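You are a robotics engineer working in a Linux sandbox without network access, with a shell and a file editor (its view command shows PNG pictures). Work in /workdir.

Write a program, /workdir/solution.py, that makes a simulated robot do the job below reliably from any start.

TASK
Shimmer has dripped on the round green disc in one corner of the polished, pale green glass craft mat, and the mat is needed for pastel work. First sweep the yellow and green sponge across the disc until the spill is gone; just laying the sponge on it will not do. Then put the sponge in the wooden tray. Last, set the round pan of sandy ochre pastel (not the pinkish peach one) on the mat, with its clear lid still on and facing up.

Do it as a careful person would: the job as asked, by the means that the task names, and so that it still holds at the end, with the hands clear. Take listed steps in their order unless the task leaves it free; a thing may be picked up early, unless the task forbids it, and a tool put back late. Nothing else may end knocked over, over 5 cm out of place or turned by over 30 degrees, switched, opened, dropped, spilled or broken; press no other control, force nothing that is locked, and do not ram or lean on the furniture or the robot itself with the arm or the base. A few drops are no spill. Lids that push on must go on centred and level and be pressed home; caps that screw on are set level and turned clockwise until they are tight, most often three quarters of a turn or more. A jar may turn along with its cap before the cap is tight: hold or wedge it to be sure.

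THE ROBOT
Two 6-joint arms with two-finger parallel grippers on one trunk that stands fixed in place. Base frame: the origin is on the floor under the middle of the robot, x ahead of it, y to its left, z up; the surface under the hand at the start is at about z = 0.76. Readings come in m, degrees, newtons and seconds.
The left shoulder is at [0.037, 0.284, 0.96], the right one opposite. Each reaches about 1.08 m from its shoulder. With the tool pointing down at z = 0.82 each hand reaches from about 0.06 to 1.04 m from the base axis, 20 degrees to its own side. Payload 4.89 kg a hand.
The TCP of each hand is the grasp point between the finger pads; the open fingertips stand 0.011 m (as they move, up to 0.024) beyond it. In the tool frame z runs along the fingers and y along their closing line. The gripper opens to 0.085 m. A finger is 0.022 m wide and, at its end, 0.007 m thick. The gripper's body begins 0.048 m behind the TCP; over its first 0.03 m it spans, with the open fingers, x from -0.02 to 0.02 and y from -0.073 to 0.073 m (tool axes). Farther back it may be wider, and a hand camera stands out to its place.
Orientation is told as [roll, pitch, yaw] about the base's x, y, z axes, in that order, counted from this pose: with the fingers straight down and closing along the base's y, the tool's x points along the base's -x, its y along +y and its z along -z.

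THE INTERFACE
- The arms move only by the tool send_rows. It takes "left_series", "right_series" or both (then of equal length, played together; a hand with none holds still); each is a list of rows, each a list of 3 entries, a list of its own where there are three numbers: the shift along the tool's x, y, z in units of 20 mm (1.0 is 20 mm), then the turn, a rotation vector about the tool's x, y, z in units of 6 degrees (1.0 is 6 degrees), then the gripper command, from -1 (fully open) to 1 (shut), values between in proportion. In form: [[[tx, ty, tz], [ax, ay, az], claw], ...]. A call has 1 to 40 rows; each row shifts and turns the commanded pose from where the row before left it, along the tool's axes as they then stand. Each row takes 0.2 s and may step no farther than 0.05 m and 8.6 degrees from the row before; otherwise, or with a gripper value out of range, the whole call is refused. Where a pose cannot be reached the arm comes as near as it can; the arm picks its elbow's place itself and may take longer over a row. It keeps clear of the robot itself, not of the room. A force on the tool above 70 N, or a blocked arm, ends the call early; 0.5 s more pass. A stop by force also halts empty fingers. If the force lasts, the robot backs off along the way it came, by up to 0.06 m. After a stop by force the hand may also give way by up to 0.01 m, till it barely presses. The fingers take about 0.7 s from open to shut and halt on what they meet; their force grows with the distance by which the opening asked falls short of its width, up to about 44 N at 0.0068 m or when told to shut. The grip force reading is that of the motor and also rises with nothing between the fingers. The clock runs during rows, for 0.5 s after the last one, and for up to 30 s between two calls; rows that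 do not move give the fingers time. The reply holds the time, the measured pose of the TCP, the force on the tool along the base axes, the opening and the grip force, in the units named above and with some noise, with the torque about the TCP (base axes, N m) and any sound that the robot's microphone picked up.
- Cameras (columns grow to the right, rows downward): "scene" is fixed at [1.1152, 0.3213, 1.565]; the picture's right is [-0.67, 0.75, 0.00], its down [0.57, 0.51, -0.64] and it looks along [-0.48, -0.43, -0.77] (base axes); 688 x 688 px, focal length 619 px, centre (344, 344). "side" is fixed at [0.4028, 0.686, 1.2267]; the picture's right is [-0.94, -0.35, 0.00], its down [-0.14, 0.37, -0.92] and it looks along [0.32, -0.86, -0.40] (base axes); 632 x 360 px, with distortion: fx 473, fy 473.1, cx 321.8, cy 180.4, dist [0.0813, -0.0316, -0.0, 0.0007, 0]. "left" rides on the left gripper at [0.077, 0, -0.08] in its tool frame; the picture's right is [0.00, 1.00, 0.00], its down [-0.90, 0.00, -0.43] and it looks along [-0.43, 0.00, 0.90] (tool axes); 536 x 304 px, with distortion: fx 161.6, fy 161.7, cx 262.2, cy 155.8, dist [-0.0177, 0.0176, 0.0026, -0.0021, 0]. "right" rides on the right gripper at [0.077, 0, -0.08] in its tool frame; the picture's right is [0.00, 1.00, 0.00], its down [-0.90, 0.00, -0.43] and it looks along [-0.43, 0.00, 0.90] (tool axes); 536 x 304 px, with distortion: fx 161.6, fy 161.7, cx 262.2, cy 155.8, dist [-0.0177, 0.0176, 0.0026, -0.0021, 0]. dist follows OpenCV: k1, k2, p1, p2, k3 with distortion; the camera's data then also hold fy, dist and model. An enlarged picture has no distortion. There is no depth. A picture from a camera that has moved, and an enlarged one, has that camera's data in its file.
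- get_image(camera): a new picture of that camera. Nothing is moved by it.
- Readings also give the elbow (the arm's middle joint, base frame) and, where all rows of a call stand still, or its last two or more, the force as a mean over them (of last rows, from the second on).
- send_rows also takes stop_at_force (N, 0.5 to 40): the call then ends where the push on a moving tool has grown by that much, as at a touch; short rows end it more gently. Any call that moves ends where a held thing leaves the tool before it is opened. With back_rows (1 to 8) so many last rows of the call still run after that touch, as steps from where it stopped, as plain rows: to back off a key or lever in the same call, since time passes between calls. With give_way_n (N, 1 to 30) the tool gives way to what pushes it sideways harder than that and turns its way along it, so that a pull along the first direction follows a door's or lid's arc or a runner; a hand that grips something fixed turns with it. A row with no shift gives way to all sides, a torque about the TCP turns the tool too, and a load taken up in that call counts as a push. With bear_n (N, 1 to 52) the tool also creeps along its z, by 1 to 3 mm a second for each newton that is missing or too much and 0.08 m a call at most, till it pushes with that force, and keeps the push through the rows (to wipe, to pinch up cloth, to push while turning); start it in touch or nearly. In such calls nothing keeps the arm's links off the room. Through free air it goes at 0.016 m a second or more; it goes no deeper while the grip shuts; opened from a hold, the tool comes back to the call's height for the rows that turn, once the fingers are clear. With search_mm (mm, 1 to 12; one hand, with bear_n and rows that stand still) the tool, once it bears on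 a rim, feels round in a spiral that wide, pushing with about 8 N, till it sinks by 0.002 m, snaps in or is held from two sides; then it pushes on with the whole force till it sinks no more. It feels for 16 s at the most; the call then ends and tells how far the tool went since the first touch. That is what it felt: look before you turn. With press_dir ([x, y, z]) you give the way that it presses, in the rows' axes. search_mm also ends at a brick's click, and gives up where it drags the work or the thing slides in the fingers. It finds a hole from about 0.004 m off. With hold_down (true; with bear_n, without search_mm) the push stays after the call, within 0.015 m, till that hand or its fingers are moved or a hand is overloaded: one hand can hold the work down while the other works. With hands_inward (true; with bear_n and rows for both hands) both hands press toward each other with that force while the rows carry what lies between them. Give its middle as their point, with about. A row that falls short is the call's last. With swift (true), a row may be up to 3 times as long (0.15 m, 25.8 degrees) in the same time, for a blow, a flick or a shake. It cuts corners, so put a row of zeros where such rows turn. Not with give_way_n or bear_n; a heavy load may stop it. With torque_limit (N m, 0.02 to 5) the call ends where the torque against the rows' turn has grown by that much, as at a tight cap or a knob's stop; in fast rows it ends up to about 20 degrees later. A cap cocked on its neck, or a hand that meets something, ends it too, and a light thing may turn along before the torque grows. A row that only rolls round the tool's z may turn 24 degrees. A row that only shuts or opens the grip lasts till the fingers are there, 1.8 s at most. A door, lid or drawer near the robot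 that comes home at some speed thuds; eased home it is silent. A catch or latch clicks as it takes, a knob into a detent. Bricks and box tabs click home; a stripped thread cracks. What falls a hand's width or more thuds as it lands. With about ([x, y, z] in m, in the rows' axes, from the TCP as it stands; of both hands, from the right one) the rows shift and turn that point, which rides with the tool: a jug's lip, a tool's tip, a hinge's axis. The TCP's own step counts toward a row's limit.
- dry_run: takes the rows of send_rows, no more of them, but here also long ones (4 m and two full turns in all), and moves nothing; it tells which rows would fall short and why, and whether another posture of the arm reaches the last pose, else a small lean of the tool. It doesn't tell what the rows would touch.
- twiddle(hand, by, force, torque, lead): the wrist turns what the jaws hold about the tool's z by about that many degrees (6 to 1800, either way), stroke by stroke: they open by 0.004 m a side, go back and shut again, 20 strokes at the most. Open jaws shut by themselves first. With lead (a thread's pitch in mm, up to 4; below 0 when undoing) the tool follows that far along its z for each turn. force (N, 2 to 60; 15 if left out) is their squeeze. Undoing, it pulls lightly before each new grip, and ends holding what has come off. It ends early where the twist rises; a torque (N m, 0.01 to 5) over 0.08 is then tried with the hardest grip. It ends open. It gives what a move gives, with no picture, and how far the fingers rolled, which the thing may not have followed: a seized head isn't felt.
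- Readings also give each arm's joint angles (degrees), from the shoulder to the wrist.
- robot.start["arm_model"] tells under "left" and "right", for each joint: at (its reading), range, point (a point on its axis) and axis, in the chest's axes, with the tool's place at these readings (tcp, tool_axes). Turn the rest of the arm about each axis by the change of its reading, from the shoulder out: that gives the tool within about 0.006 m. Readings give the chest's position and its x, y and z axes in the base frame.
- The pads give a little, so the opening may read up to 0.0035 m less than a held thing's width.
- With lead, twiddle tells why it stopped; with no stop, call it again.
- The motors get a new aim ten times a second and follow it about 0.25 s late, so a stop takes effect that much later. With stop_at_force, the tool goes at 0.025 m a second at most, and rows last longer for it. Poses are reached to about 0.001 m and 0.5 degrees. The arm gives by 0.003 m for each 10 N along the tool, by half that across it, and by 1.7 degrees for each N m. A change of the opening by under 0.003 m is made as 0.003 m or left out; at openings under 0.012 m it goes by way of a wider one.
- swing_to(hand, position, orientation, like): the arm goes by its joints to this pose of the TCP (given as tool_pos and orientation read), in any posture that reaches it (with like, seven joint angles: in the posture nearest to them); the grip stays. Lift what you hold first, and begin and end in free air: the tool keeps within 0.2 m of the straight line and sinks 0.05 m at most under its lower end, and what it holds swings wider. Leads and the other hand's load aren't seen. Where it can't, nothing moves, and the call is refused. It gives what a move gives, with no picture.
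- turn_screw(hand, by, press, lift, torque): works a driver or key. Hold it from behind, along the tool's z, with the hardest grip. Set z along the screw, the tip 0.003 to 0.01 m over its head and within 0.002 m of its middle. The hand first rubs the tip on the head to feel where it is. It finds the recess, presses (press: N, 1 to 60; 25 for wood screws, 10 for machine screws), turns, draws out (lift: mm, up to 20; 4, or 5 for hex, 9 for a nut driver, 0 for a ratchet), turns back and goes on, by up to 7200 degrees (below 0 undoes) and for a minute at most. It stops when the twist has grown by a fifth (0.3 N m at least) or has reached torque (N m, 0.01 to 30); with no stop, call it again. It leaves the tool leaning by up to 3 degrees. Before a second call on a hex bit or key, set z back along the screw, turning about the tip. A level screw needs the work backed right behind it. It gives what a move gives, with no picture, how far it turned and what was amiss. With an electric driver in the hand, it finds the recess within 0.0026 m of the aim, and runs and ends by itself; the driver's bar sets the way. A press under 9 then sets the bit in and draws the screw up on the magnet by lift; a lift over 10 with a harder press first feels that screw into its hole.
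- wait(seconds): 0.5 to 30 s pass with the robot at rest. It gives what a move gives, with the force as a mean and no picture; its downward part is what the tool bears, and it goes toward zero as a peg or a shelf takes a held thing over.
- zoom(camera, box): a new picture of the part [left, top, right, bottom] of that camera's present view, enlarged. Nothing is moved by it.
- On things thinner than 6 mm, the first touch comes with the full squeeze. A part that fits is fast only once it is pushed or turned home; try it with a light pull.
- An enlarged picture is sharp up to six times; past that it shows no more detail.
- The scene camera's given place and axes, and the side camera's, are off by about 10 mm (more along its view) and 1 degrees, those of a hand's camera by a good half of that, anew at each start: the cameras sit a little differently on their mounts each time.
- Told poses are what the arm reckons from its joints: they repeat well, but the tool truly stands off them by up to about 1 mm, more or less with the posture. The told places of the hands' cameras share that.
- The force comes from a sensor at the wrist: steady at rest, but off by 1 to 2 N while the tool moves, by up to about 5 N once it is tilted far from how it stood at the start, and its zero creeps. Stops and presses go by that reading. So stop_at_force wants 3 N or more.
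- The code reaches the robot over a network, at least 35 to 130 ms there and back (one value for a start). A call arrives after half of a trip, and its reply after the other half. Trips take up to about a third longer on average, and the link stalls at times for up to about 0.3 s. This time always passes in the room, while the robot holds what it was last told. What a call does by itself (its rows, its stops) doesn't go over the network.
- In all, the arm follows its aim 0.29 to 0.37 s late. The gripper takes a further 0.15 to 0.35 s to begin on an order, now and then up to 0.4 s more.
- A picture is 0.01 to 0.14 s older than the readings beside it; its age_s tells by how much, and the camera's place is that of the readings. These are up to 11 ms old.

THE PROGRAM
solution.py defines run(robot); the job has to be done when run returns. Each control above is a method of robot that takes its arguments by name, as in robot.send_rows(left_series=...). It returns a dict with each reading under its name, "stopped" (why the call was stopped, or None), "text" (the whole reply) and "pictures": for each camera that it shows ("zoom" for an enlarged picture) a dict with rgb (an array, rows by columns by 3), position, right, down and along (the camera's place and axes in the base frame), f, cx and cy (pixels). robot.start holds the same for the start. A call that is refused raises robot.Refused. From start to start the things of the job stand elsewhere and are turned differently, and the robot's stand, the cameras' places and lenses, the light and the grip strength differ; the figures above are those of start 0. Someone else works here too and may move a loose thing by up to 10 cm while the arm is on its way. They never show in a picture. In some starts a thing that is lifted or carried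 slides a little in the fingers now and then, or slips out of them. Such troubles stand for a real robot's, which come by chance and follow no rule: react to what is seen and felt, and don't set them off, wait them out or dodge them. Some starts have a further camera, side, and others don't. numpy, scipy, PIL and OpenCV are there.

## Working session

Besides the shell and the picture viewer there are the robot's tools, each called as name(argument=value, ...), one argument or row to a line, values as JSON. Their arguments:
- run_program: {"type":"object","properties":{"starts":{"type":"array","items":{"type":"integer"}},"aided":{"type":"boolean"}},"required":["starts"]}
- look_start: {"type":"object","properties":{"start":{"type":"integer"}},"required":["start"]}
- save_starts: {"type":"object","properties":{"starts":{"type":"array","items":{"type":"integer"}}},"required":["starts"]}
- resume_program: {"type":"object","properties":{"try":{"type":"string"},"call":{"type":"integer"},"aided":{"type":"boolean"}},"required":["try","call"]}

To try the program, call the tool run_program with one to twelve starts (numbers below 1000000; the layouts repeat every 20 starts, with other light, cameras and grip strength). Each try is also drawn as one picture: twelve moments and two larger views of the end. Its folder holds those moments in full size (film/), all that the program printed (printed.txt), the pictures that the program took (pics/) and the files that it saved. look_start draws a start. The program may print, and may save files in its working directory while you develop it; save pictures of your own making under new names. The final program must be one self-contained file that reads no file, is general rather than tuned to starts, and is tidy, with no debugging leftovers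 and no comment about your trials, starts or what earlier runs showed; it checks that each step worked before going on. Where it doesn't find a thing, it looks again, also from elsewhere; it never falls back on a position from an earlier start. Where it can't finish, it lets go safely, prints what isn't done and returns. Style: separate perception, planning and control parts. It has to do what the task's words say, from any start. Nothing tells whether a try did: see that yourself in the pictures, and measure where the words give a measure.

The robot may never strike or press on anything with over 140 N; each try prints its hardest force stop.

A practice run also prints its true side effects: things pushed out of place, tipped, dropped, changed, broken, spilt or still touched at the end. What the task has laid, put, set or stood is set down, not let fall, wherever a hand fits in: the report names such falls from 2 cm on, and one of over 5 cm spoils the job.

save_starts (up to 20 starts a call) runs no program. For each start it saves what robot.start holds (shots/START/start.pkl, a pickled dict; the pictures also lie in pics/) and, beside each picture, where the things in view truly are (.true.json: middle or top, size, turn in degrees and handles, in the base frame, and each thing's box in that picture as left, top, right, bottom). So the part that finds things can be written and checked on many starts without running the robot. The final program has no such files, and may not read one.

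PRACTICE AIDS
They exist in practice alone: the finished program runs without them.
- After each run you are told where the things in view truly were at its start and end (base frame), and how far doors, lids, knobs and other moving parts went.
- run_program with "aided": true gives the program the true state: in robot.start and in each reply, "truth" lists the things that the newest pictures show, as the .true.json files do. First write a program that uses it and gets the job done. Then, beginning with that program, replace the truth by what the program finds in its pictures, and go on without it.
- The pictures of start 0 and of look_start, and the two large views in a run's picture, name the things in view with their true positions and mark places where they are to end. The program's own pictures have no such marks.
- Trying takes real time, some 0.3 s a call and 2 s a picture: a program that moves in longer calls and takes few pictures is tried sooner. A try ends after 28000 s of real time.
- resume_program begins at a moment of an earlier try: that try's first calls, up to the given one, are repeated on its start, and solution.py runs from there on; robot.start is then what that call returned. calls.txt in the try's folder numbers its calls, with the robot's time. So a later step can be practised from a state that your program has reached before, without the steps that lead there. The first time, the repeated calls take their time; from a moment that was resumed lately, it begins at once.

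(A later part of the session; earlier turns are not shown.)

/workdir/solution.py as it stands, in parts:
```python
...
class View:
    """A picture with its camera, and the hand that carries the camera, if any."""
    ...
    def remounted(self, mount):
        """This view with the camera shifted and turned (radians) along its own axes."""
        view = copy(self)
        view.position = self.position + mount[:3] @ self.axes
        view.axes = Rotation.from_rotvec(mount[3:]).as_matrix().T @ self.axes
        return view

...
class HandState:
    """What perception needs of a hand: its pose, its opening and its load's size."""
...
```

```bash
cd /workdir && cat src/c_planning.py src/d_control.py
```

```text
# =============================================================================
# Planning
# =============================================================================

CAMERA_OFFSET = 0.077
YAW_LIMIT = 110.0
STROKE = 0.07
OCHRE_REDNESS, PEACH_REDNESS = 0.075, 0.195


@dataclass
class Pose:
    """A tool pose: fingers down at a yaw, their tips leaning forward by `lean`."""
    position: np.ndarray
    yaw: float = 0.0
    lean: float = 0.0

    @property
    def axes(self):
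        turn = Rotation.from_euler("yz", [-self.lean, self.yaw], degrees=True)
        return turn.as_matrix() @ TOOL_DOWN

    def at(self, z):
        return Pose(at_height(self.position, z), self.yaw, self.lean)

    def toward(self, other, part):
        return Pose(self.position + part * (other.position - self.position),
                    self.yaw + part * (other.yaw - self.yaw),
                    self.lean + part * (other.lean - self.lean))


def pose_over(xy, z, yaw=0.0, ahead=0.0, aside=0.0):
    """The tool above a spot, shifted ahead and to the left as its yaw points."""
    return Pose(at_height(np.asarray(xy)[:2] + plane_turn(yaw) @ [ahead, aside], z), yaw)


def nearest_yaw(yaw, present):
    """Of the two tool yaws along a line, the one nearest the present that the wrist allows."""
    nearest = wrap(yaw, 180.0, present)
    return nearest if abs(nearest) <= YAW_LIMIT else wrap(yaw)


def mat_corners(mat, inset):
    signs = np.array([(1, 1), (-1, 1), (-1, -1), (1, -1)])
    return mat.to_base(signs * (MAT_SIDE / 2 - inset))


def mat_margin(mat, xy):
    return mat.margin(xy, MAT_SIDE, MAT_SIDE)


def calibration_poses(mat, shoulder):
    """Two low poses, turned apart, with the camera over the mat's nearest corner."""
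    corner = min(mat_corners(mat, 0.06), key=lambda xy: distance(xy, shoulder))
    return [pose_over(corner, MAT_Z + 0.115, yaw, CAMERA_OFFSET) for yaw in (70.0, -70.0)]


def overview_pose(mat, shoulder):
    """A pose from which the hand's camera takes in the mat and its own side of it."""
    toward = np.sign(shoulder[1] - mat.xy[1])
    return pose_over(mat.xy, MAT_Z + 0.27, ahead=-0.05, aside=0.11 * toward)


def grid_points(length, width, step=0.005):
    along, across = (np.linspace(-d / 2, d / 2, int(d / step) + 1) for d in (length, width))
    return np.stack(np.meshgrid(along, across), axis=-1).reshape(-1, 2)


def plan_sweep(disc, mat, ground):
    """The lane over the disc that keeps the sponge on the mat and off what lies there."""
    swept = grid_points(SPONGE_LENGTH + STROKE, SPONGE_WIDTH + 0.016)

    def merit(lane):
        points = lane.to_base(swept)
        return (min(ground.at(points).min(), 0.015) + 0.5 * min(mat_margin(mat, points).min(), 0)
                - 0.1 * distance(lane.xy, disc))

    return max((Place(disc + shift * heading(yaw), yaw)
                for yaw in mat.yaw + np.arange(0, 360, 15.0) for shift in (0.0, 0.01, 0.02)),
               key=merit)


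def sweep_path(lane, yaw, z):
    """Strokes to and fro along the lane, on its middle and a little to each side."""
    ends = [(1, 0), (-1, 0), (1, 1), (-1, 1), (1, -1), (-1, -1), (1, 0), (0, 0)]
    return [pose_over(lane.to_base([end * STROKE / 2, side * 0.008]), z, yaw) for end, side in ends]


def pick_ochre(pans):
    """The ochre pan among those seen: the less red of the two, or a clearly sandy one."""
    pans = sorted((pan for pan in pans if abs(pan[1] - OCHRE_REDNESS) < 0.2), key=lambda p: p[1])
    if not pans:
        return None
    redness = pans[0][1]
    outshone = pans[-1][1] - redness > 0.5 * (PEACH_REDNESS - OCHRE_REDNESS)
    return pans[0][0] if outshone or redness < (OCHRE_REDNESS + PEACH_REDNESS) / 2 else None


def plan_pan_yaw(pan, others, ground):
    """The tool yaw at which both fingers come down on free ground beside the pan."""
    finger = grid_points(0.024, 0.012, 0.004) + [0.0, FULL_OPENING / 2 + 0.004]
    fingers = np.vstack([finger, -finger])

    def merit(yaw):
        points = Place(pan.xy, yaw).to_base(fingers)
        gaps = [np.linalg.norm(points - other.xy, axis=1).min() - PAN_RADIUS for other in others]
        return np.minimum(ground.at(points), 0.006).mean() + min([0.012, *gaps]) - 5e-5 * abs(yaw)

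    return float(max(np.arange(-90, 91, 10.0), key=merit))


def pan_grasp(xy, foot, yaw, lean):
    """The pose that holds a pan from its base to its lid, the fingertips just off the ground."""
    tilt = np.radians(lean)
    tips = fingertip_reach(2 * PAN_RADIUS) * np.cos(tilt) + 0.011 * np.sin(tilt)
    pose = pose_over(xy, foot + tips + 0.0025, yaw, ahead=-0.012 * np.tan(tilt))
    return Pose(pose.position, yaw, lean)


def plan_pan_spot(mat, ground, pan, shoulder):
    """A roomy spot well inside the mat, not far from the pan and the arm; None if there is none."""
    spots = mat.to_base(grid_points(MAT_SIDE, MAT_SIDE))
    room = np.minimum(ground.at(spots), mat_margin(mat, spots) - 0.01)
    merit = (np.minimum(room, 0.07) - 0.03 * np.linalg.norm(spots - pan.xy, axis=1)
             - 0.03 * np.linalg.norm(spots - shoulder, axis=1))
    best = int(np.argmax(merit))
    return spots[best] if room[best] > PAN_RADIUS + 0.008 else None


def sponge_in_tray(sponge, tray):
    corners = sponge.to_base(rounded_box(SPONGE_LENGTH, SPONGE_WIDTH, 0.008))
    return tray.margin(corners, TRAY_LENGTH, TRAY_WIDTH).min() > TRAY_WALL


# =============================================================================
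# Control
# =============================================================================

ROW_SHIFT, ROW_TURN, MOST_ROWS = 0.02, 6.0, 40
FREE_STEP, CARRY_STEP, NEAR_STEP, FEEL_STEP = 0.045, 0.03, 0.015, 0.004
TOUCH_FORCE = 4.0


class GiveUp(Exception):
    """The job cannot be taken further."""


@dataclass
class HandState:
    """What perception needs of a hand: its pose, its opening and its load's size."""
    position: np.ndarray
    axes: np.ndarray
    opening: float
    load: tuple


class Arm:
    """One arm, moved by straight lines between poses. The arms share their readings."""

    def __init__(self, robot, side, readings):
        self.robot, self.side, self.readings = robot, side, readings
        self.asked_opening = FULL_OPENING
        self.load = None
        first_joint = np.array(robot.start["arm_model"][side]["point"][0])
        self.shoulder = (first_joint + robot.start["chest position"])[:2]

    def reading(self, name):
        return self.readings[f"{self.side}_{name}"]

    @property
    def pose(self):
        _, pitch, yaw = self.reading("orientation")
        return Pose(np.array(self.reading("tool_pos"), float), yaw, -pitch)

    @property
    def axes(self):
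        turn = Rotation.from_euler("xyz", self.reading("orientation"), degrees=True)
        return turn.as_matrix() @ TOOL_DOWN

    @property
    def hand(self):
        return HandState(self.pose.position, self.axes, self.reading("opening"), self.load)

    def row(self, shift=(0, 0, 0), turn=(0, 0, 0)):
        return [[float(v) / ROW_SHIFT for v in shift], [float(v) / ROW_TURN for v in turn],
                1 - 2 * self.asked_opening / FULL_OPENING]

    def rows(self, poses, step):
        """Rows from the present pose through these, resting for a row at each corner."""
        start, axes, rows = self.pose, self.axes, []
        for goal in poses:
            turn = np.hypot(goal.yaw - start.yaw, goal.lean - start.lean)
            count = int(max(np.linalg.norm(goal.position - start.position) / step, turn / 7.5)) + 1
            shift = (goal.position - start.position) / count
            rows += [self.row()] if rows else []
            for k in range(1, count + 1):
                aim = start.toward(goal, k / count).axes
                rotation = Rotation.from_matrix(axes.T @ aim).as_rotvec(degrees=True)
                rows.append(self.row(shift @ axes, np.clip(rotation, -8.0, 8.0)))
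                axes = aim
            start = goal
        return rows

    def send(self, rows, **options):
        """Plays rows; returns why they were stopped, or None."""
        for first in range(0, len(rows), MOST_ROWS):
            series = {f"{self.side}_series": rows[first:first + MOST_ROWS]}
            reply = self.robot.send_rows(**series, **options)
            self.readings.update(reply)
            if reply["stopped"]:
                return reply["stopped"]
        return None

    def is_at(self, pose, within=0.005):
        return (np.linalg.norm(self.pose.position - pose.position) < within
                and abs(self.pose.yaw - pose.yaw) < 3)

    def move(self, *poses, step=FREE_STEP):
        """Goes through the poses; tells whether the last was reached without a stop."""
        return not self.send(self.rows(poses, step)) and self.is_at(poses[-1])

    def travel(self, pose, step=FREE_STEP):
        """Goes to a pose, rising first if that lies well above the hand."""
        here = self.pose
        rise = min(pose.position[2], TABLE_Z + 0.11) - here.position[2]
        first = [here.at(here.position[2] + rise)] if rise > 0.01 else []
        return self.move(*first, pose, step=step)

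    def rise(self, z, step=NEAR_STEP):
        return self.move(self.pose.at(max(z, self.pose.position[2])), step=step)

    def feel_down(self, pose):
        """Goes slowly to a pose below; tells whether it touched something on the way."""
        return bool(self.send(self.rows([pose], FEEL_STEP), stop_at_force=TOUCH_FORCE))

    def set_opening(self, opening):
        self.asked_opening = opening
        self.send([self.row()] * 2)

    def reaches(self, *poses):
        reply = self.robot.dry_run(**{f"{self.side}_series": self.rows(poses, FREE_STEP)[:MOST_ROWS]})
        return "fall short" not in reply["text"]
```

```bash
cd /workdir && cat src/e_job.py src/z_dev.py
```

```text
# =============================================================================
# The job
# =============================================================================

SURVEY_POSE = pose_over((0.45, -0.09), TABLE_Z + 0.33)
REST_POSES = {"left": pose_over((0.48, 0.56), TABLE_Z + 0.27),
              "right": pose_over((0.46, -0.46), TABLE_Z + 0.24)}
SEARCH_SPOTS = {"left": [(0.72, 0.25), (0.80, 0.10), (0.80, 0.38), (0.55, 0.20)],
                "right": [(0.45, -0.09), (0.42, 0.15), (0.42, -0.36), (0.68, -0.10)]}
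SPONGE_GRIP, PAN_GRIP = 0.044, 0.055
SPONGE_CARRY = TRAY_HEIGHT + 0.018
PAN_CARRY = PAN_HEIGHT + 0.011
WIPE_FORCE = 6.0
TRIES = 6


class Job:
    """The right hand works the sponge, the left hand moves the pan."""

    def __init__(self, robot):
        readings = dict(robot.start)
        self.left, self.right = (Arm(robot, side, readings) for side in ("left", "right"))
        self.eyes = Eyes(robot)
        self.mat = self.disc = self.ground = self.sponge = self.tray = self.pan = None
        self.hang = 0.0

    # ---- Looking ------------------------------------------------------------

    def look(self, arm):
        return self.eyes.look(arm.side, arm.hand)

    def enlarge(self, arm, point, times):
        return self.eyes.enlarge(arm.side, arm.hand, point, times)

    def search(self, arm, name, find):
        """Looks for a thing from here, with the fixed cameras, then from other places."""
        found = find(self.look(arm))
        for camera in self.eyes.fixed:
            found = found or find(self.eyes.look(camera))
        for spot in SEARCH_SPOTS[arm.side]:
            if found is None:
                arm.travel(pose_over(spot, TABLE_Z + 0.27))
                found = find(self.look(arm)) or find(self.eyes.look("scene"))
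        if found is None:
            raise GiveUp(f"the {name} was not found")
        return found

    def study_mat(self, arm):
        """Calibrates a hand's camera on the mat's edges; returns its view of the whole mat."""
        views = []
        for pose in (*calibration_poses(self.mat, arm.shoulder), overview_pose(self.mat, arm.shoulder)):
            arm.travel(pose)
            views.append(self.look(arm))
        mat = find_mat(views[-1]) or self.search(arm, "mat", find_mat)
        self.eyes.mounts[arm.side], self.mat = calibrate(views, mat)
        return self.mat_view(arm)

    def mat_view(self, arm):
        arm_pose = overview_pose(self.mat, arm.shoulder)
        if not arm.is_at(arm_pose, 0.04):
            arm.travel(arm_pose)
            self.look(arm)
        return self.enlarge(arm, at_height(self.mat.xy, MAT_Z), 1.3)

    def free_ground_on_mat(self, view, ignore=lambda xy: False):
        return FreeGround(view, self.mat.xy, 0.75 * MAT_SIDE,
                          lambda xy: (mat_margin(self.mat, xy) < 0.015) | ignore(xy))

    def survey(self):
        """Finds the sponge, the tray, the mat and its disc."""
        arm = self.right
        self.left.travel(REST_POSES["left"])
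        arm.travel(SURVEY_POSE)
        view = self.look(arm)
        self.sponge = find_sponge(view) or self.search(arm, "sponge", find_sponge)
        self.tray = find_tray(view) or self.search(arm, "tray", find_tray)
        self.mat = find_mat(view) or self.search(arm, "mat", find_mat)
        overview = self.study_mat(arm)
        self.disc = self.search_disc(overview)
        self.ground = self.free_ground_on_mat(
            overview, lambda xy: np.linalg.norm(xy - self.disc, axis=-1) < DISC_RADIUS + 0.012)

    def search_disc(self, overview):
        arm = self.right
        corners = sorted(mat_corners(self.mat, 0.055), key=lambda xy: distance(xy, arm.shoulder))
        for corner in corners:
            disc = find_disc(overview, corner, 0.03)
            if disc is None:
                arm.travel(pose_over(corner, MAT_Z + 0.13, ahead=0.03))
                self.look(arm)
                disc = find_disc(self.enlarge(arm, at_height(corner, MAT_Z), 2.5), corner, 0.04)
            if disc is not None:
                return disc
        raise GiveUp("the green disc was not found")

    # ---- The sponge ---------------------------------------------------------

    def foot_of(self, xy):
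        """The height of what a thing at this spot rests on."""
        if self.tray.margin(xy, TRAY_LENGTH, TRAY_WIDTH) > 0:
            return TABLE_Z + TRAY_FLOOR
        return MAT_Z if mat_margin(self.mat, xy) > 0 else TABLE_Z

    def see_sponge(self, view):
        return find_sponge(view, self.sponge.xy, self.foot_of(self.sponge.xy))

    def holds_sponge(self):
        return self.right.load is not None and self.right.reading("finger_force") > 1.5

    def take_sponge(self):
        """Has the sponge in the hand at carrying height, picking it up if need be."""
        arm = self.right
        for _ in range(TRIES):
            if self.holds_sponge():
                return
            if arm.load is not None:
                self.sponge = Place(arm.pose.position[:2], arm.pose.yaw)
                self.let_go(arm)
            if self.reach_round_sponge():
                arm.set_opening(SPONGE_GRIP)
                arm.load = (SPONGE_LENGTH, SPONGE_WIDTH, SPONGE_HEIGHT + 0.004)
                self.hang = arm.pose.position[2] - self.sponge.foot + 0.003
                arm.rise(TABLE_Z + SPONGE_CARRY + self.hang)
        if not self.holds_sponge():
            raise GiveUp("the sponge could not be picked up")

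    def reach_round_sponge(self):
        """Brings the open fingers down round the sponge, looking anew at each height."""
        arm = self.right

        def over(height, ahead=0.0):
            yaw = nearest_yaw(self.sponge.yaw, arm.pose.yaw)
            return pose_over(self.sponge.xy, self.sponge.top + height, yaw, ahead)

        self.sponge.top = max(self.sponge.top, TABLE_Z + SPONGE_HEIGHT)
        for _ in range(TRIES):
            expected = self.sponge
            arm.travel(over(0.11, ahead=0.03))
            self.sponge = self.see_sponge(self.look(arm)) or self.search(arm, "sponge", find_sponge)
            if distance(self.sponge.xy, expected.xy) < 0.05:
                break
        for _ in range(TRIES):
            arm.move(over(0.035))
            seen = self.see_sponge(self.look(arm))
            if seen is None:
                return False
            self.sponge = seen
            if arm.is_at(over(0.035), 0.004):
                break
        grasp = over(0.002)
        arm.feel_down(grasp)
        self.sponge = self.see_sponge(self.look(arm)) or self.sponge
        return (arm.pose.position[2] < grasp.position[2] + 0.006
                and distance(self.sponge.xy, arm.pose.position) < 0.012)

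    def carry_sponge(self, xy, yaw, ahead=0.0, aside=0.0):
        """Carries the sponge low over the table; tells whether it is still held."""
        z = TABLE_Z + SPONGE_CARRY + self.hang
        self.right.travel(pose_over(xy, z, yaw, ahead, aside), CARRY_STEP)
        return self.holds_sponge()

    def inspect_disc(self, yaw):
        """Looks at the disc past the held sponge; returns the covered share, or None."""
        arm = self.right
        for aside in (0.0, 0.08, -0.08):
            if not self.carry_sponge(self.disc, yaw, CAMERA_OFFSET + 0.006, aside):
                return None
            wide = self.look(arm)
            disc = find_disc(wide, self.disc, 0.12)
            if disc is not None:
                close = self.enlarge(arm, at_height(disc, MAT_Z), 3.0)
                exact = find_disc(close, disc, 0.01)
                self.disc = disc if exact is None else exact
                share = spill_share(close, self.disc)
                if share is not None:
                    return share
        return None

    def sweep(self, lane, yaw):
        """Presses the sponge on the mat and rubs it to and fro across the disc."""
        arm = self.right
        if not self.carry_sponge(lane.xy, yaw):
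            return False
        arm.move(arm.pose.at(MAT_Z + self.hang + 0.012), step=NEAR_STEP)
        arm.feel_down(arm.pose.at(MAT_Z + fingertip_reach(SPONGE_GRIP) + 0.004))
        if not self.holds_sponge():
            return False
        path = sweep_path(lane, yaw, arm.pose.position[2])
        stopped = None
        for strokes in (path[:4], path[4:]):
            z = arm.pose.position[2]
            stopped = stopped or arm.send(arm.rows([pose.at(z) for pose in strokes], 0.012),
                                          bear_n=WIPE_FORCE)
        arm.rise(TABLE_Z + SPONGE_CARRY + self.hang)
        return not stopped

    def wipe_spill(self):
        """Sweeps till a picture shows the disc clean."""
        sweeps = 0
        for _ in range(TRIES + 2):
            self.take_sponge()
            lane = plan_sweep(self.disc, self.mat, self.ground)
            yaw = nearest_yaw(lane.yaw, self.right.pose.yaw)
            share = self.inspect_disc(yaw)
            if sweeps and share is not None and share < 0.01:
                return
            if self.holds_sponge():
                lane = plan_sweep(self.disc, self.mat, self.ground)
                sweeps += self.sweep(lane, nearest_yaw(lane.yaw, yaw))
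        raise GiveUp("the disc could not be seen clean")

    def see_tray_past_sponge(self):
        """Finds the tray anew while the sponge is carried; None if the sponge is lost."""
        arm = self.right
        yaw = nearest_yaw(self.tray.yaw, arm.pose.yaw)
        for ahead, aside in ((0.05, 0.0), (0.13, 0.0), (-0.04, 0.0)):
            if not self.carry_sponge(self.tray.xy, yaw, ahead, aside):
                return None
            tray = find_tray(self.look(arm), self.tray.xy)
            if tray is not None:
                return tray
        return self.search(arm, "tray", find_tray)

    def lay_sponge_in_tray(self):
        arm = self.right
        for _ in range(TRIES):
            expected, self.tray = self.tray, self.see_tray_past_sponge() or self.tray
            if distance(self.tray.xy, expected.xy) < 0.02:
                break
        if not self.carry_sponge(self.tray.xy, nearest_yaw(self.tray.yaw, arm.pose.yaw)):
            return
        floor = TABLE_Z + TRAY_FLOOR
        arm.feel_down(arm.pose.at(floor + fingertip_reach(SPONGE_GRIP) + 0.004))
        if arm.pose.position[2] < floor + self.hang + 0.012:
            self.sponge = Place(arm.pose.position[:2], arm.pose.yaw)
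            self.let_go(arm)

    def sponge_is_stowed(self):
        """Looks from above whether the sponge lies flat inside the tray."""
        arm = self.right
        arm.travel(pose_over(self.tray.xy, TABLE_Z + 0.19, arm.pose.yaw, ahead=0.04))
        view = self.look(arm)
        self.tray = find_tray(view, self.tray.xy) or self.search(arm, "tray", find_tray)
        self.sponge = self.see_sponge(view) or self.search(arm, "sponge", find_sponge)
        return sponge_in_tray(self.sponge, self.tray)

    def stow_sponge(self):
        for _ in range(TRIES):
            self.take_sponge()
            self.lay_sponge_in_tray()
            if self.right.load is None and self.sponge_is_stowed():
                self.right.travel(REST_POSES["right"])
                return
        raise GiveUp("the sponge does not lie in the tray")

    # ---- The pan ------------------------------------------------------------

    def see_pans(self, view):
        return find_pans(view, self.pan.xy, self.foot_of(self.pan.xy))

    def search_pan(self):
        return self.search(self.left, "ochre pan", lambda view: pick_ochre(find_pans(view)))

    def holds_pan(self):
        arm = self.left
        return arm.reading("opening") > PAN_GRIP + 0.002 and arm.reading("finger_force") > 5

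    def hover_over_pan(self):
        """Looks at the ochre pan from above; returns the view and the other pans in it."""
        arm = self.left
        for _ in range(TRIES):
            expected = self.pan
            arm.travel(pose_over(self.pan.xy, TABLE_Z + 0.14, ahead=-0.015))
            wide = self.look(arm)
            view = self.enlarge(arm, at_height(self.pan.xy + [0.02, 0.0], TABLE_Z), 1.5)
            pans = self.see_pans(view)
            self.pan = pick_ochre(pans) or pick_ochre(self.see_pans(wide)) or self.search_pan()
            if pick_ochre(pans) and distance(self.pan.xy, expected.xy) < 0.03:
                return view, [pan for pan, _ in pans if pan is not self.pan]
        raise GiveUp("the ochre pan could not be seen from above")

    def reach_round_pan(self):
        """Brings the open fingers down round the pan, looking anew at each height."""
        arm = self.left
        view, others = self.hover_over_pan()
        ground = FreeGround(view, self.pan.xy, 0.08, lambda xy:
                            np.linalg.norm(xy - self.pan.xy, axis=-1) < PAN_RADIUS + 0.008)
        yaw = plan_pan_yaw(self.pan, others, ground)
        for lean in (0.0, 12.0, 24.0):
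            grasp = pan_grasp(self.pan.xy, self.pan.foot, yaw, lean)
            if arm.reaches(grasp.at(self.pan.top + 0.04), grasp):
                break
        for _ in range(3):
            arm.move(grasp.at(self.pan.top + 0.03))
            seen = pick_ochre(self.see_pans(self.look(arm)))
            if seen is None or distance(seen.xy, self.pan.xy) > 0.015:
                self.pan = seen or self.pan
                return False
            self.pan = seen
            grasp = pan_grasp(self.pan.xy, self.pan.foot, yaw, lean)
            if distance(arm.pose.position, grasp.position) < 0.004:
                break
        arm.feel_down(grasp)
        self.pan = pick_ochre(self.see_pans(self.look(arm))) or self.pan
        return (arm.pose.position[2] < grasp.position[2] + 0.005
                and distance(self.pan.xy, arm.pose.position) < 0.012)

    def carry_pan(self, spot):
        """Grips the pan and sets it down on the spot; tells whether it was held all the way."""
        arm = self.left
        arm.set_opening(PAN_GRIP)
        arm.load = (2 * PAN_RADIUS, 2 * PAN_RADIUS, PAN_HEIGHT)
        held = arm.pose
        self.hang = held.position[2] - self.pan.foot
        goal = Pose(at_height(spot + held.position[:2] - self.pan.xy, MAT_Z + self.hang),
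                    held.yaw, held.lean)
        z = TABLE_Z + PAN_CARRY + self.hang
        for pose, step in ((held.at(z), 0.01), (goal.at(z), 0.02)):
            if self.holds_pan():
                arm.move(pose, step=step)
        if self.holds_pan():
            arm.feel_down(goal.at(goal.position[2] - 0.006))
        set_down = self.holds_pan() and arm.is_at(goal, 0.012)
        self.pan = Place(arm.pose.position[:2])
        self.let_go(arm)
        return set_down

    def place_pan(self):
        arm = self.left
        overview = self.study_mat(arm)
        self.pan = pick_ochre(find_pans(overview)) or self.search_pan()
        spot = plan_pan_spot(self.mat, self.free_ground_on_mat(overview), self.pan, arm.shoulder)
        if spot is None:
            raise GiveUp("no free spot was seen on the mat")
        for _ in range(TRIES):
            if self.reach_round_pan() and self.carry_pan(spot):
                self.hover_over_pan()
                if mat_margin(self.mat, self.pan.xy) > PAN_RADIUS + 0.005:
                    return
        raise GiveUp("the pan does not stand on the mat")

    # ---- Ending -------------------------------------------------------------

    def let_go(self, arm):
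        arm.set_opening(FULL_OPENING)
        arm.load = None
        arm.rise(TABLE_Z + 0.09)

    def clear_hands(self):
        """Sets down whatever is still held and takes both hands away from the table."""
        for arm in (self.right, self.left):
            if arm.load is not None:
                arm.feel_down(arm.pose.at(TABLE_Z + fingertip_reach(arm.reading("opening"))))
                self.let_go(arm)
            if not arm.is_at(REST_POSES[arm.side], 0.02):
                arm.travel(REST_POSES[arm.side])


def run(robot):
    job = Job(robot)
    steps = [("finding the things", job.survey),
             ("wiping the spill off the disc", job.wipe_spill),
             ("putting the sponge in the tray", job.stow_sponge),
             ("setting the ochre pan on the mat", job.place_pan)]
    try:
        while steps:
            steps[0][1]()
            print(f"Done: {steps.pop(0)[0]}.")
    except (GiveUp, robot.Refused) as reason:
        print(f"Not done: {'; '.join(name for name, _ in steps)} ({reason}).")
    job.clear_hands()


# ---- development recorder (not part of the final program)
import pickle as _pk, sys as _sys
_LOG=[];_run=run
def _fmt(r):
    if isinstance(r,Place): return '(%.4f %.4f y%.0f)'%(*r.xy,r.yaw)
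    if isinstance(r,np.ndarray): return str(r.round(4).tolist())
    if isinstance(r,(list,tuple)): return '['+' '.join(map(_fmt,r))+']'
    if isinstance(r,float): return '%.3f'%r
    return str(r)
def _wrap(n):
    f=globals()[n]
    def g(*a,**k):
        r=f(*a,**k);print('   ',n,_fmt(r),'view',len(_LOG)-1);return r
    globals()[n]=g
for _n in [n for n in list(globals()) if n.startswith(('find_','plan_','spill_share','calibrate'))]:_wrap(_n)
_send=Arm.send
def _s(self,rows,**o):
    r=_send(self,rows,**o);f=_sys._getframe(1)
    while 'self' not in f.f_locals or isinstance(f.f_locals['self'],Arm):f=f.f_back
    print('t%.1f'%self.readings['t'],self.side[0],f.f_code.co_name,len(rows),self.reading('tool_pos'),self.reading('orientation'),'F',self.reading('ft_force'),'op',self.reading('opening'),self.reading('finger_force'),o or '',(r or '')[:90]);return r
Arm.send=_s
_view=Eyes.view
def _v(self,name,picture,hand):
    if not _LOG or _LOG[-1]['pic'] is not picture and all(e['pic'] is not picture for e in _LOG[-3:]):
        _LOG.append(dict(name=name,pic=picture,hand=hand and dict(vars(hand)),cast=self.casts[name],mount=self.mounts[name].copy()))
    return _view(self,name,picture,hand)
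Eyes.view=_v
def run(robot):
    try:_run(robot)
    finally:_pk.dump(_LOG,open('views.pkl','wb'))
```

```bash
cd /workdir && ls runs | tail -5; cut -c1-190 runs/005_start31/printed.txt
```

```text
004_start28
004_start29
005_start30
005_start31
005_start32
t2.3 l survey 8 [0.4795, 0.5602, 1.0304] [-0.1, -0.3, -0.1] F [0.1, 0.9, -0.2] op 0.0853 0.0  
t4.7 r survey 8 [0.4504, -0.0898, 1.0905] [-0.1, -0.2, -0.1] F [0.1, 0.3, -0.4] op 0.0853 0.0  
    find_sponge (0.3929 0.1160 y-65) view 0
    find_tray (0.5093 -0.2554 y-81) view 0
    find_mat (0.7966 -0.0876 y-1) view 0
t7.9 r study_mat 10 [0.7028, -0.1316, 0.8787] [0.5, -0.1, 69.9] F [-0.4, 0.3, -0.2] op 0.0853 0.1  
t12.5 r study_mat 19 [0.7044, -0.2767, 0.8811] [0.2, -0.2, -69.9] F [0.1, 0.0, 0.0] op 0.0853 0.0  
t15.3 r study_mat 10 [0.7464, -0.1971, 1.0345] [0.1, 0.3, 0.2] F [0.1, -0.4, -0.8] op 0.0853 0.1  
    find_mat (0.7984 -0.0848 y-0) view 3
    calibrate [[-0.0001, -0.0032, -0.0077, 0.0041, -0.0021, -0.0041] (0.7912 -0.0828 y-0)] view 3
    find_disc [0.6624, -0.1998] view 4
Done: finding the things.
t18.6 r reach_round_sponge 11 [0.4056, 0.0888, 0.8995] [0.1, -0.4, -65.3] F [0.8, -0.4, -0.1] op 0.0853 0.1  
    find_sponge (0.3833 0.1138 y-66) view 5
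t19.9 r reach_round_sponge 2 [0.3833, 0.114, 0.8276] [-0.1, 0.2, -66.3] F [0.4, -0.3, 0.6] op 0.0853 0.1  
    find_sponge (0.3825 0.1142 y-66) view 6
t22.6 r reach_round_sponge 9 [0.3826, 0.1133, 0.7943] [-0.1, -0.2, -65.8] F [0.0, -0.2, -0.1] op 0.0853 0.1 {'stop_at_force': 4.0} 
    find_sponge (0.3821 0.1146 y-66) view 7
t24.7 r take_sponge 2 [0.3832, 0.1141, 0.7964] [0.1, -0.1, -65.8] F [0.0, 0.0, 4.0] op 0.0455 7.1  
t26.0 r take_sponge 3 [0.3824, 0.1137, 0.8372] [0.0, -0.1, -65.8] F [0.7, 0.2, -0.7] op 0.0447 5.1  
    plan_sweep (0.6624 -0.1798 y90) view 7
t30.1 r carry_sponge 17 [0.6619, -0.283, 0.8383] [-0.1, 0.2, -90.3] F [0.4, 0.3, -0.1] op 0.0447 4.9  
    find_disc [0.662, -0.2002] view 8
    find_disc [0.6619, -0.2002] view 9
    spill_share 0.820 view 9
    plan_sweep (0.6620 -0.1802 y90) view 9
t31.9 r carry_sponge 4 [0.6618, -0.1805, 0.8393] [-0.1, -0.1, -89.9] F [-0.1, -0.4, 0.0] op 0.0447 5.3  
t33.1 r sweep 2 [0.6617, -0.1807, 0.8166] [-0.1, 0.1, -89.9] F [0.0, 0.3, 0.0] op 0.0447 5.1  
t34.9 r sweep 7 [0.6622, -0.1805, 0.8043] [0.0, 0.1, -89.9] F [-0.7, -0.1, 1.9] op 0.0452 6.2 {'stop_at_force': 4.0} stopped in row 6 (right hand): the force on the tool changed by as much a
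t40.4 r sweep 24 [0.6538, -0.2134, 0.799] [0.3, 0.2, -90.2] F [0.0, 3.6, 5.5] op 0.0455 7.4 {'bear_n': 6.0} 
t45.9 r sweep 24 [0.662, -0.18, 0.7986] [0.2, -0.2, -90.1] F [0.1, 3.9, 5.5] op 0.0455 7.5 {'bear_n': 6.0} 
t47.2 r sweep 3 [0.6624, -0.1819, 0.8369] [-0.3, -0.4, -90.1] F [-0.3, -0.4, -0.9] op 0.0447 5.0  
    plan_sweep (0.6620 -0.1802 y90) view 9
t48.9 r carry_sponge 4 [0.6615, -0.2831, 0.8392] [0.2, 0.0, -90.1] F [-0.2, 0.9, -0.8] op 0.0447 5.1  
    find_disc [0.6614, -0.2007] view 10
    find_disc [0.6617, -0.2002] view 11
    spill_share 0.000 view 11
Done: wiping the spill off the disc.
t50.9 r carry_sponge 5 [0.5175, -0.3047, 0.8392] [0.0, -0.1, -80.8] F [0.2, -0.3, -0.6] op 0.0447 5.1  
    find_tray None view 12
t52.4 r carry_sponge 3 [0.5299, -0.3839, 0.8397] [-0.1, 0.1, -80.8] F [0.1, 0.8, -0.3] op 0.0447 5.8  
    find_tray None view 13
t54.5 r carry_sponge 6 [0.5031, -0.215, 0.8389] [-0.2, -0.2, -81.3] F [0.4, -0.2, -0.1] op 0.0447 5.2  
    find_tray None view 14
    find_tray None view 15
    find_tray (0.4752 -0.2782 y-81) view 16
t56.6 r carry_sponge 4 [0.4831, -0.3283, 0.8388] [0.4, 0.2, -81.3] F [0.0, 0.3, -0.8] op 0.0447 4.8  
    find_tray (0.5047 -0.2594 y-80) view 17
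t57.9 r carry_sponge 2 [0.5139, -0.309, 0.8396] [-0.2, -0.2, -79.7] F [0.3, -0.3, -0.2] op 0.0447 5.1  
    find_tray None view 18
t59.4 r carry_sponge 3 [0.5258, -0.3874, 0.8388] [-0.1, 0.3, -80.2] F [0.6, 0.4, -0.1] op 0.0447 5.1  
    find_tray None view 19
t61.5 r carry_sponge 6 [0.4989, -0.2194, 0.8396] [-0.1, 0.0, -80.2] F [0.6, 0.1, -0.3] op 0.0447 5.0  
    find_tray None view 20
    find_tray None view 21
    find_tray (0.4757 -0.2780 y-82) view 22
t63.6 r carry_sponge 4 [0.4829, -0.328, 0.8396] [0.2, 0.2, -81.7] F [0.2, 0.2, 0.0] op 0.0447 4.8  
    find_tray (0.5048 -0.2589 y-80) view 23
t64.9 r carry_sponge 2 [0.5127, -0.3075, 0.8393] [0.0, -0.1, -80.3] F [0.3, 0.1, -0.5] op 0.0447 5.1  
    find_tray None view 24
t66.3 r carry_sponge 3 [0.5274, -0.3878, 0.8393] [0.1, 0.1, -80.3] F [0.1, 0.2, -0.4] op 0.0447 5.2  
    find_tray None view 25
t68.4 r carry_sponge 6 [0.4972, -0.2185, 0.8391] [0.1, -0.2, -80.3] F [0.3, -0.3, 0.1] op 0.0447 5.4  
    find_tray None view 26
    find_tray None view 27
    find_tray (0.4760 -0.2779 y-82) view 28
t70.7 r carry_sponge 4 [0.4841, -0.3279, 0.8396] [-0.1, -0.1, -81.6] F [-0.1, 0.7, -0.4] op 0.0447 5.5  
    find_tray (0.5047 -0.2605 y-80) view 29
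t72.2 r carry_sponge 3 [0.5046, -0.2601, 0.8388] [0.0, -0.2, -80.1] F [0.3, -0.1, -0.3] op 0.0447 4.9  
t75.2 r lay_sponge_in_tray 13 [0.505, -0.2605, 0.8037] [0.1, -0.1, -80.2] F [-0.3, 0.4, 2.1] op 0.0452 5.8 {'stop_at_force': 4.0} stopped in row 12 (right hand): the force on the tool change
t76.9 r let_go 2 [0.5049, -0.2604, 0.804] [0.1, -0.1, -80.2] F [0.0, 0.2, -0.4] op 0.0853 0.1  
t78.4 r let_go 4 [0.504, -0.2605, 0.8495] [0.1, -0.1, -80.2] F [0.2, 0.3, -1.0] op 0.0853 0.1  
t79.9 r sponge_is_stowed 4 [0.5118, -0.2999, 0.9504] [-0.3, -0.1, -79.7] F [0.3, -0.1, -0.7] op 0.0853 0.1  
    find_tray (0.5044 -0.2594 y-81) view 30
    find_sponge (0.5045 -0.2594 y-80) view 30
t83.1 r stow_sponge 11 [0.4607, -0.4603, 0.9984] [0.4, -0.2, -0.2] F [0.4, 0.6, -0.7] op 0.0853 0.1  
Done: putting the sponge in the tray.
t87.1 l study_mat 12 [0.6999, 0.109, 0.8794] [0.1, 0.0, 70.0] F [-0.3, 0.6, -0.1] op 0.0853 0.1  
t92.6 l study_mat 19 [0.6993, -0.0376, 0.8801] [0.3, 0.1, -70.1] F [0.5, 0.9, -1.1] op 0.0853 0.1  
t95.4 l study_mat 10 [0.7417, 0.028, 1.0342] [-0.2, 0.0, 0.0] F [0.0, 0.8, -0.1] op 0.0853 0.1  
    find_mat (0.7824 -0.0803 y-1) view 33
    calibrate [[-0.004, -0.0009, 0.0094, -0.0092, 0.0001, 0.0029] (0.7901 -0.0854 y-0)] view 33
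    find_pans [[(0.8527 0.1746 y0) 0.095] [(0.9444 0.1790 y0) 0.220] [(0.9443 0.1790 y0) 0.220]] view 34
    plan_pan_spot [0.6928, 0.0129] view 34
t97.7 l hover_over_pan 5 [0.8375, 0.1744, 0.9001] [-0.3, 0.1, -0.1] F [-0.2, 0.2, -0.5] op 0.0853 0.0  
    find_pans [[(0.8521 0.1748 y0) 0.097] [(0.9450 0.1808 y0) 0.223]] view 36
    plan_pan_yaw 0.000 view 36
t99.3 l reach_round_pan 3 [0.8519, 0.1756, 0.8069] [0.3, 0.3, -0.1] F [-0.6, 1.0, -0.6] op 0.0853 0.0  
    find_pans [[(0.8531 0.1749 y0) 0.095]] view 37
t101.5 l reach_round_pan 7 [0.8531, 0.1751, 0.7794] [-0.2, 0.0, -0.1] F [0.3, 0.7, -0.1] op 0.0853 0.1 {'stop_at_force': 4.0} 
    find_pans [[(0.8527 0.1751 y0) 0.094] [(0.8528 0.1751 y0) 0.094]] view 38
t104.1 l carry_pan 2 [0.853, 0.175, 0.7798] [0.0, -0.4, 0.4] F [-0.2, 0.8, 0.7] op 0.062 23.6  
t105.4 l carry_pan 3 [0.8527, 0.1745, 0.8076] [0.0, -0.5, 0.4] F [0.3, 0.6, -1.2] op 0.062 23.8  
t108.5 l carry_pan 12 [0.6929, 0.0133, 0.8085] [-0.2, -0.1, 0.4] F [0.3, 0.5, -0.6] op 0.062 23.8  
t110.9 l carry_pan 8 [0.6932, 0.013, 0.7847] [0.0, -0.5, 0.4] F [-0.3, 1.5, 0.8] op 0.062 23.6 {'stop_at_force': 4.0} stopped in row 8 (left hand): the force on the tool changed by as much a
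t112.6 l let_go 2 [0.6931, 0.0131, 0.7847] [0.0, -0.5, 0.4] F [-0.5, 1.5, 0.0] op 0.0853 0.0  
t114.3 l let_go 5 [0.693, 0.0127, 0.8501] [0.0, -0.5, 0.4] F [0.3, 0.3, -0.6] op 0.0853 0.1  
t115.6 l hover_over_pan 3 [0.6783, 0.0127, 0.8999] [0.2, -0.1, -0.1] F [-0.5, 0.7, -0.9] op 0.0853 0.0  
    find_pans [[(0.6921 0.0115 y0) 0.097]] view 40
Done: setting the ochre pan on the mat.
t119.4 l clear_hands 14 [0.481, 0.5603, 1.0306] [-0.1, 0.2, -0.1] F [-0.9, 0.3, -0.8] op 0.0853 0.0  
```

View /workdir/runs/005_start31/film.png

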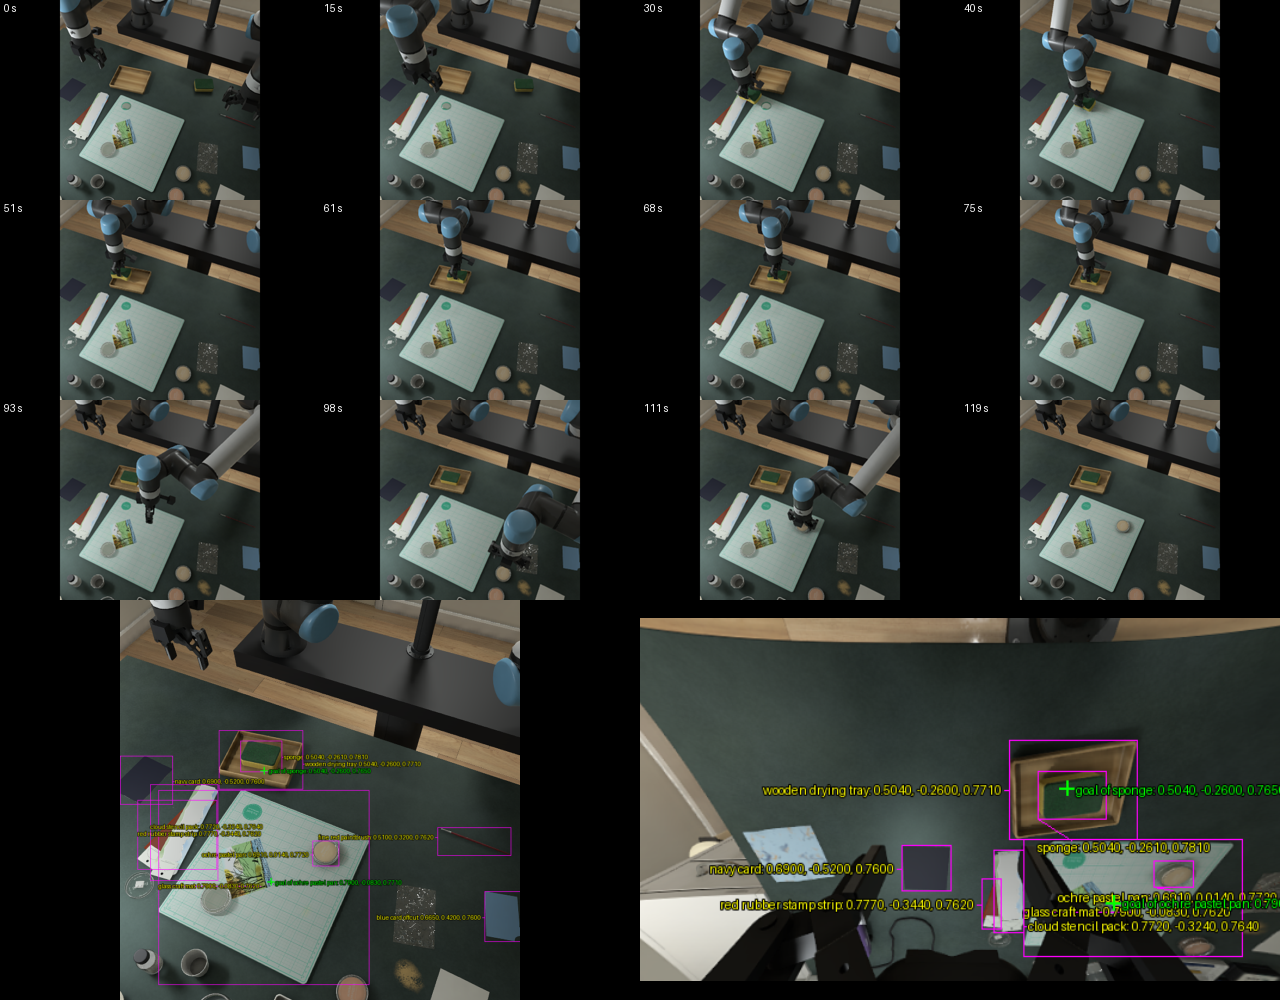

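```bash
cd /workdir && cat > lv.py <<'EOF'
import pickle,sys,glob,numpy as np,cv2
import solution as S
from solution import *
def load(run):
    d=glob.glob(f'runs/*_start{run}')[-1] if not str(run).startswith('runs') else run
    d=sorted(glob.glob(f'runs/*_start{run}'))[-1] if not str(run).startswith('runs') else run
    L=pickle.load(open(d+'/views.pkl','rb'))
    return [View(e['pic'],e['hand'] and HandState(**e['hand']),e['cast']).remounted(e['mount']) for e in L]
def montage(ims,out,cols=3,w=536):
    ims=[cv2.resize(np.clip(i,0,255).astype(np.uint8),(w,int(i.shape[0]*w/i.shape[1])),interpolation=cv2.INTER_AREA if i.shape[1]>w else cv2.INTER_LINEAR) for i in ims]
    h=max(i.shape[0] for i in ims); rows=(len(ims)+cols-1)//cols
    M=np.zeros((rows*h,cols*w,3),np.uint8)
    for k,i in enumerate(ims): M[k//cols*h:k//cols*h+i.shape[0],k%cols*w:k%cols*w+w]=i
    cv2.imwrite(out,M[...,::-1])
if __name__=='__main__':
    V=load(sys.argv[1]); montage([V[int(k)].rgb for k in sys.argv[2:]],'v/a.png',3 if len(sys.argv)>6 else 2,536 if len(sys.argv)>6 else 700)
EOF
python3 lv.py 31 9 11 12 13 14 17 15 16 7
```

```text
(no output)
```

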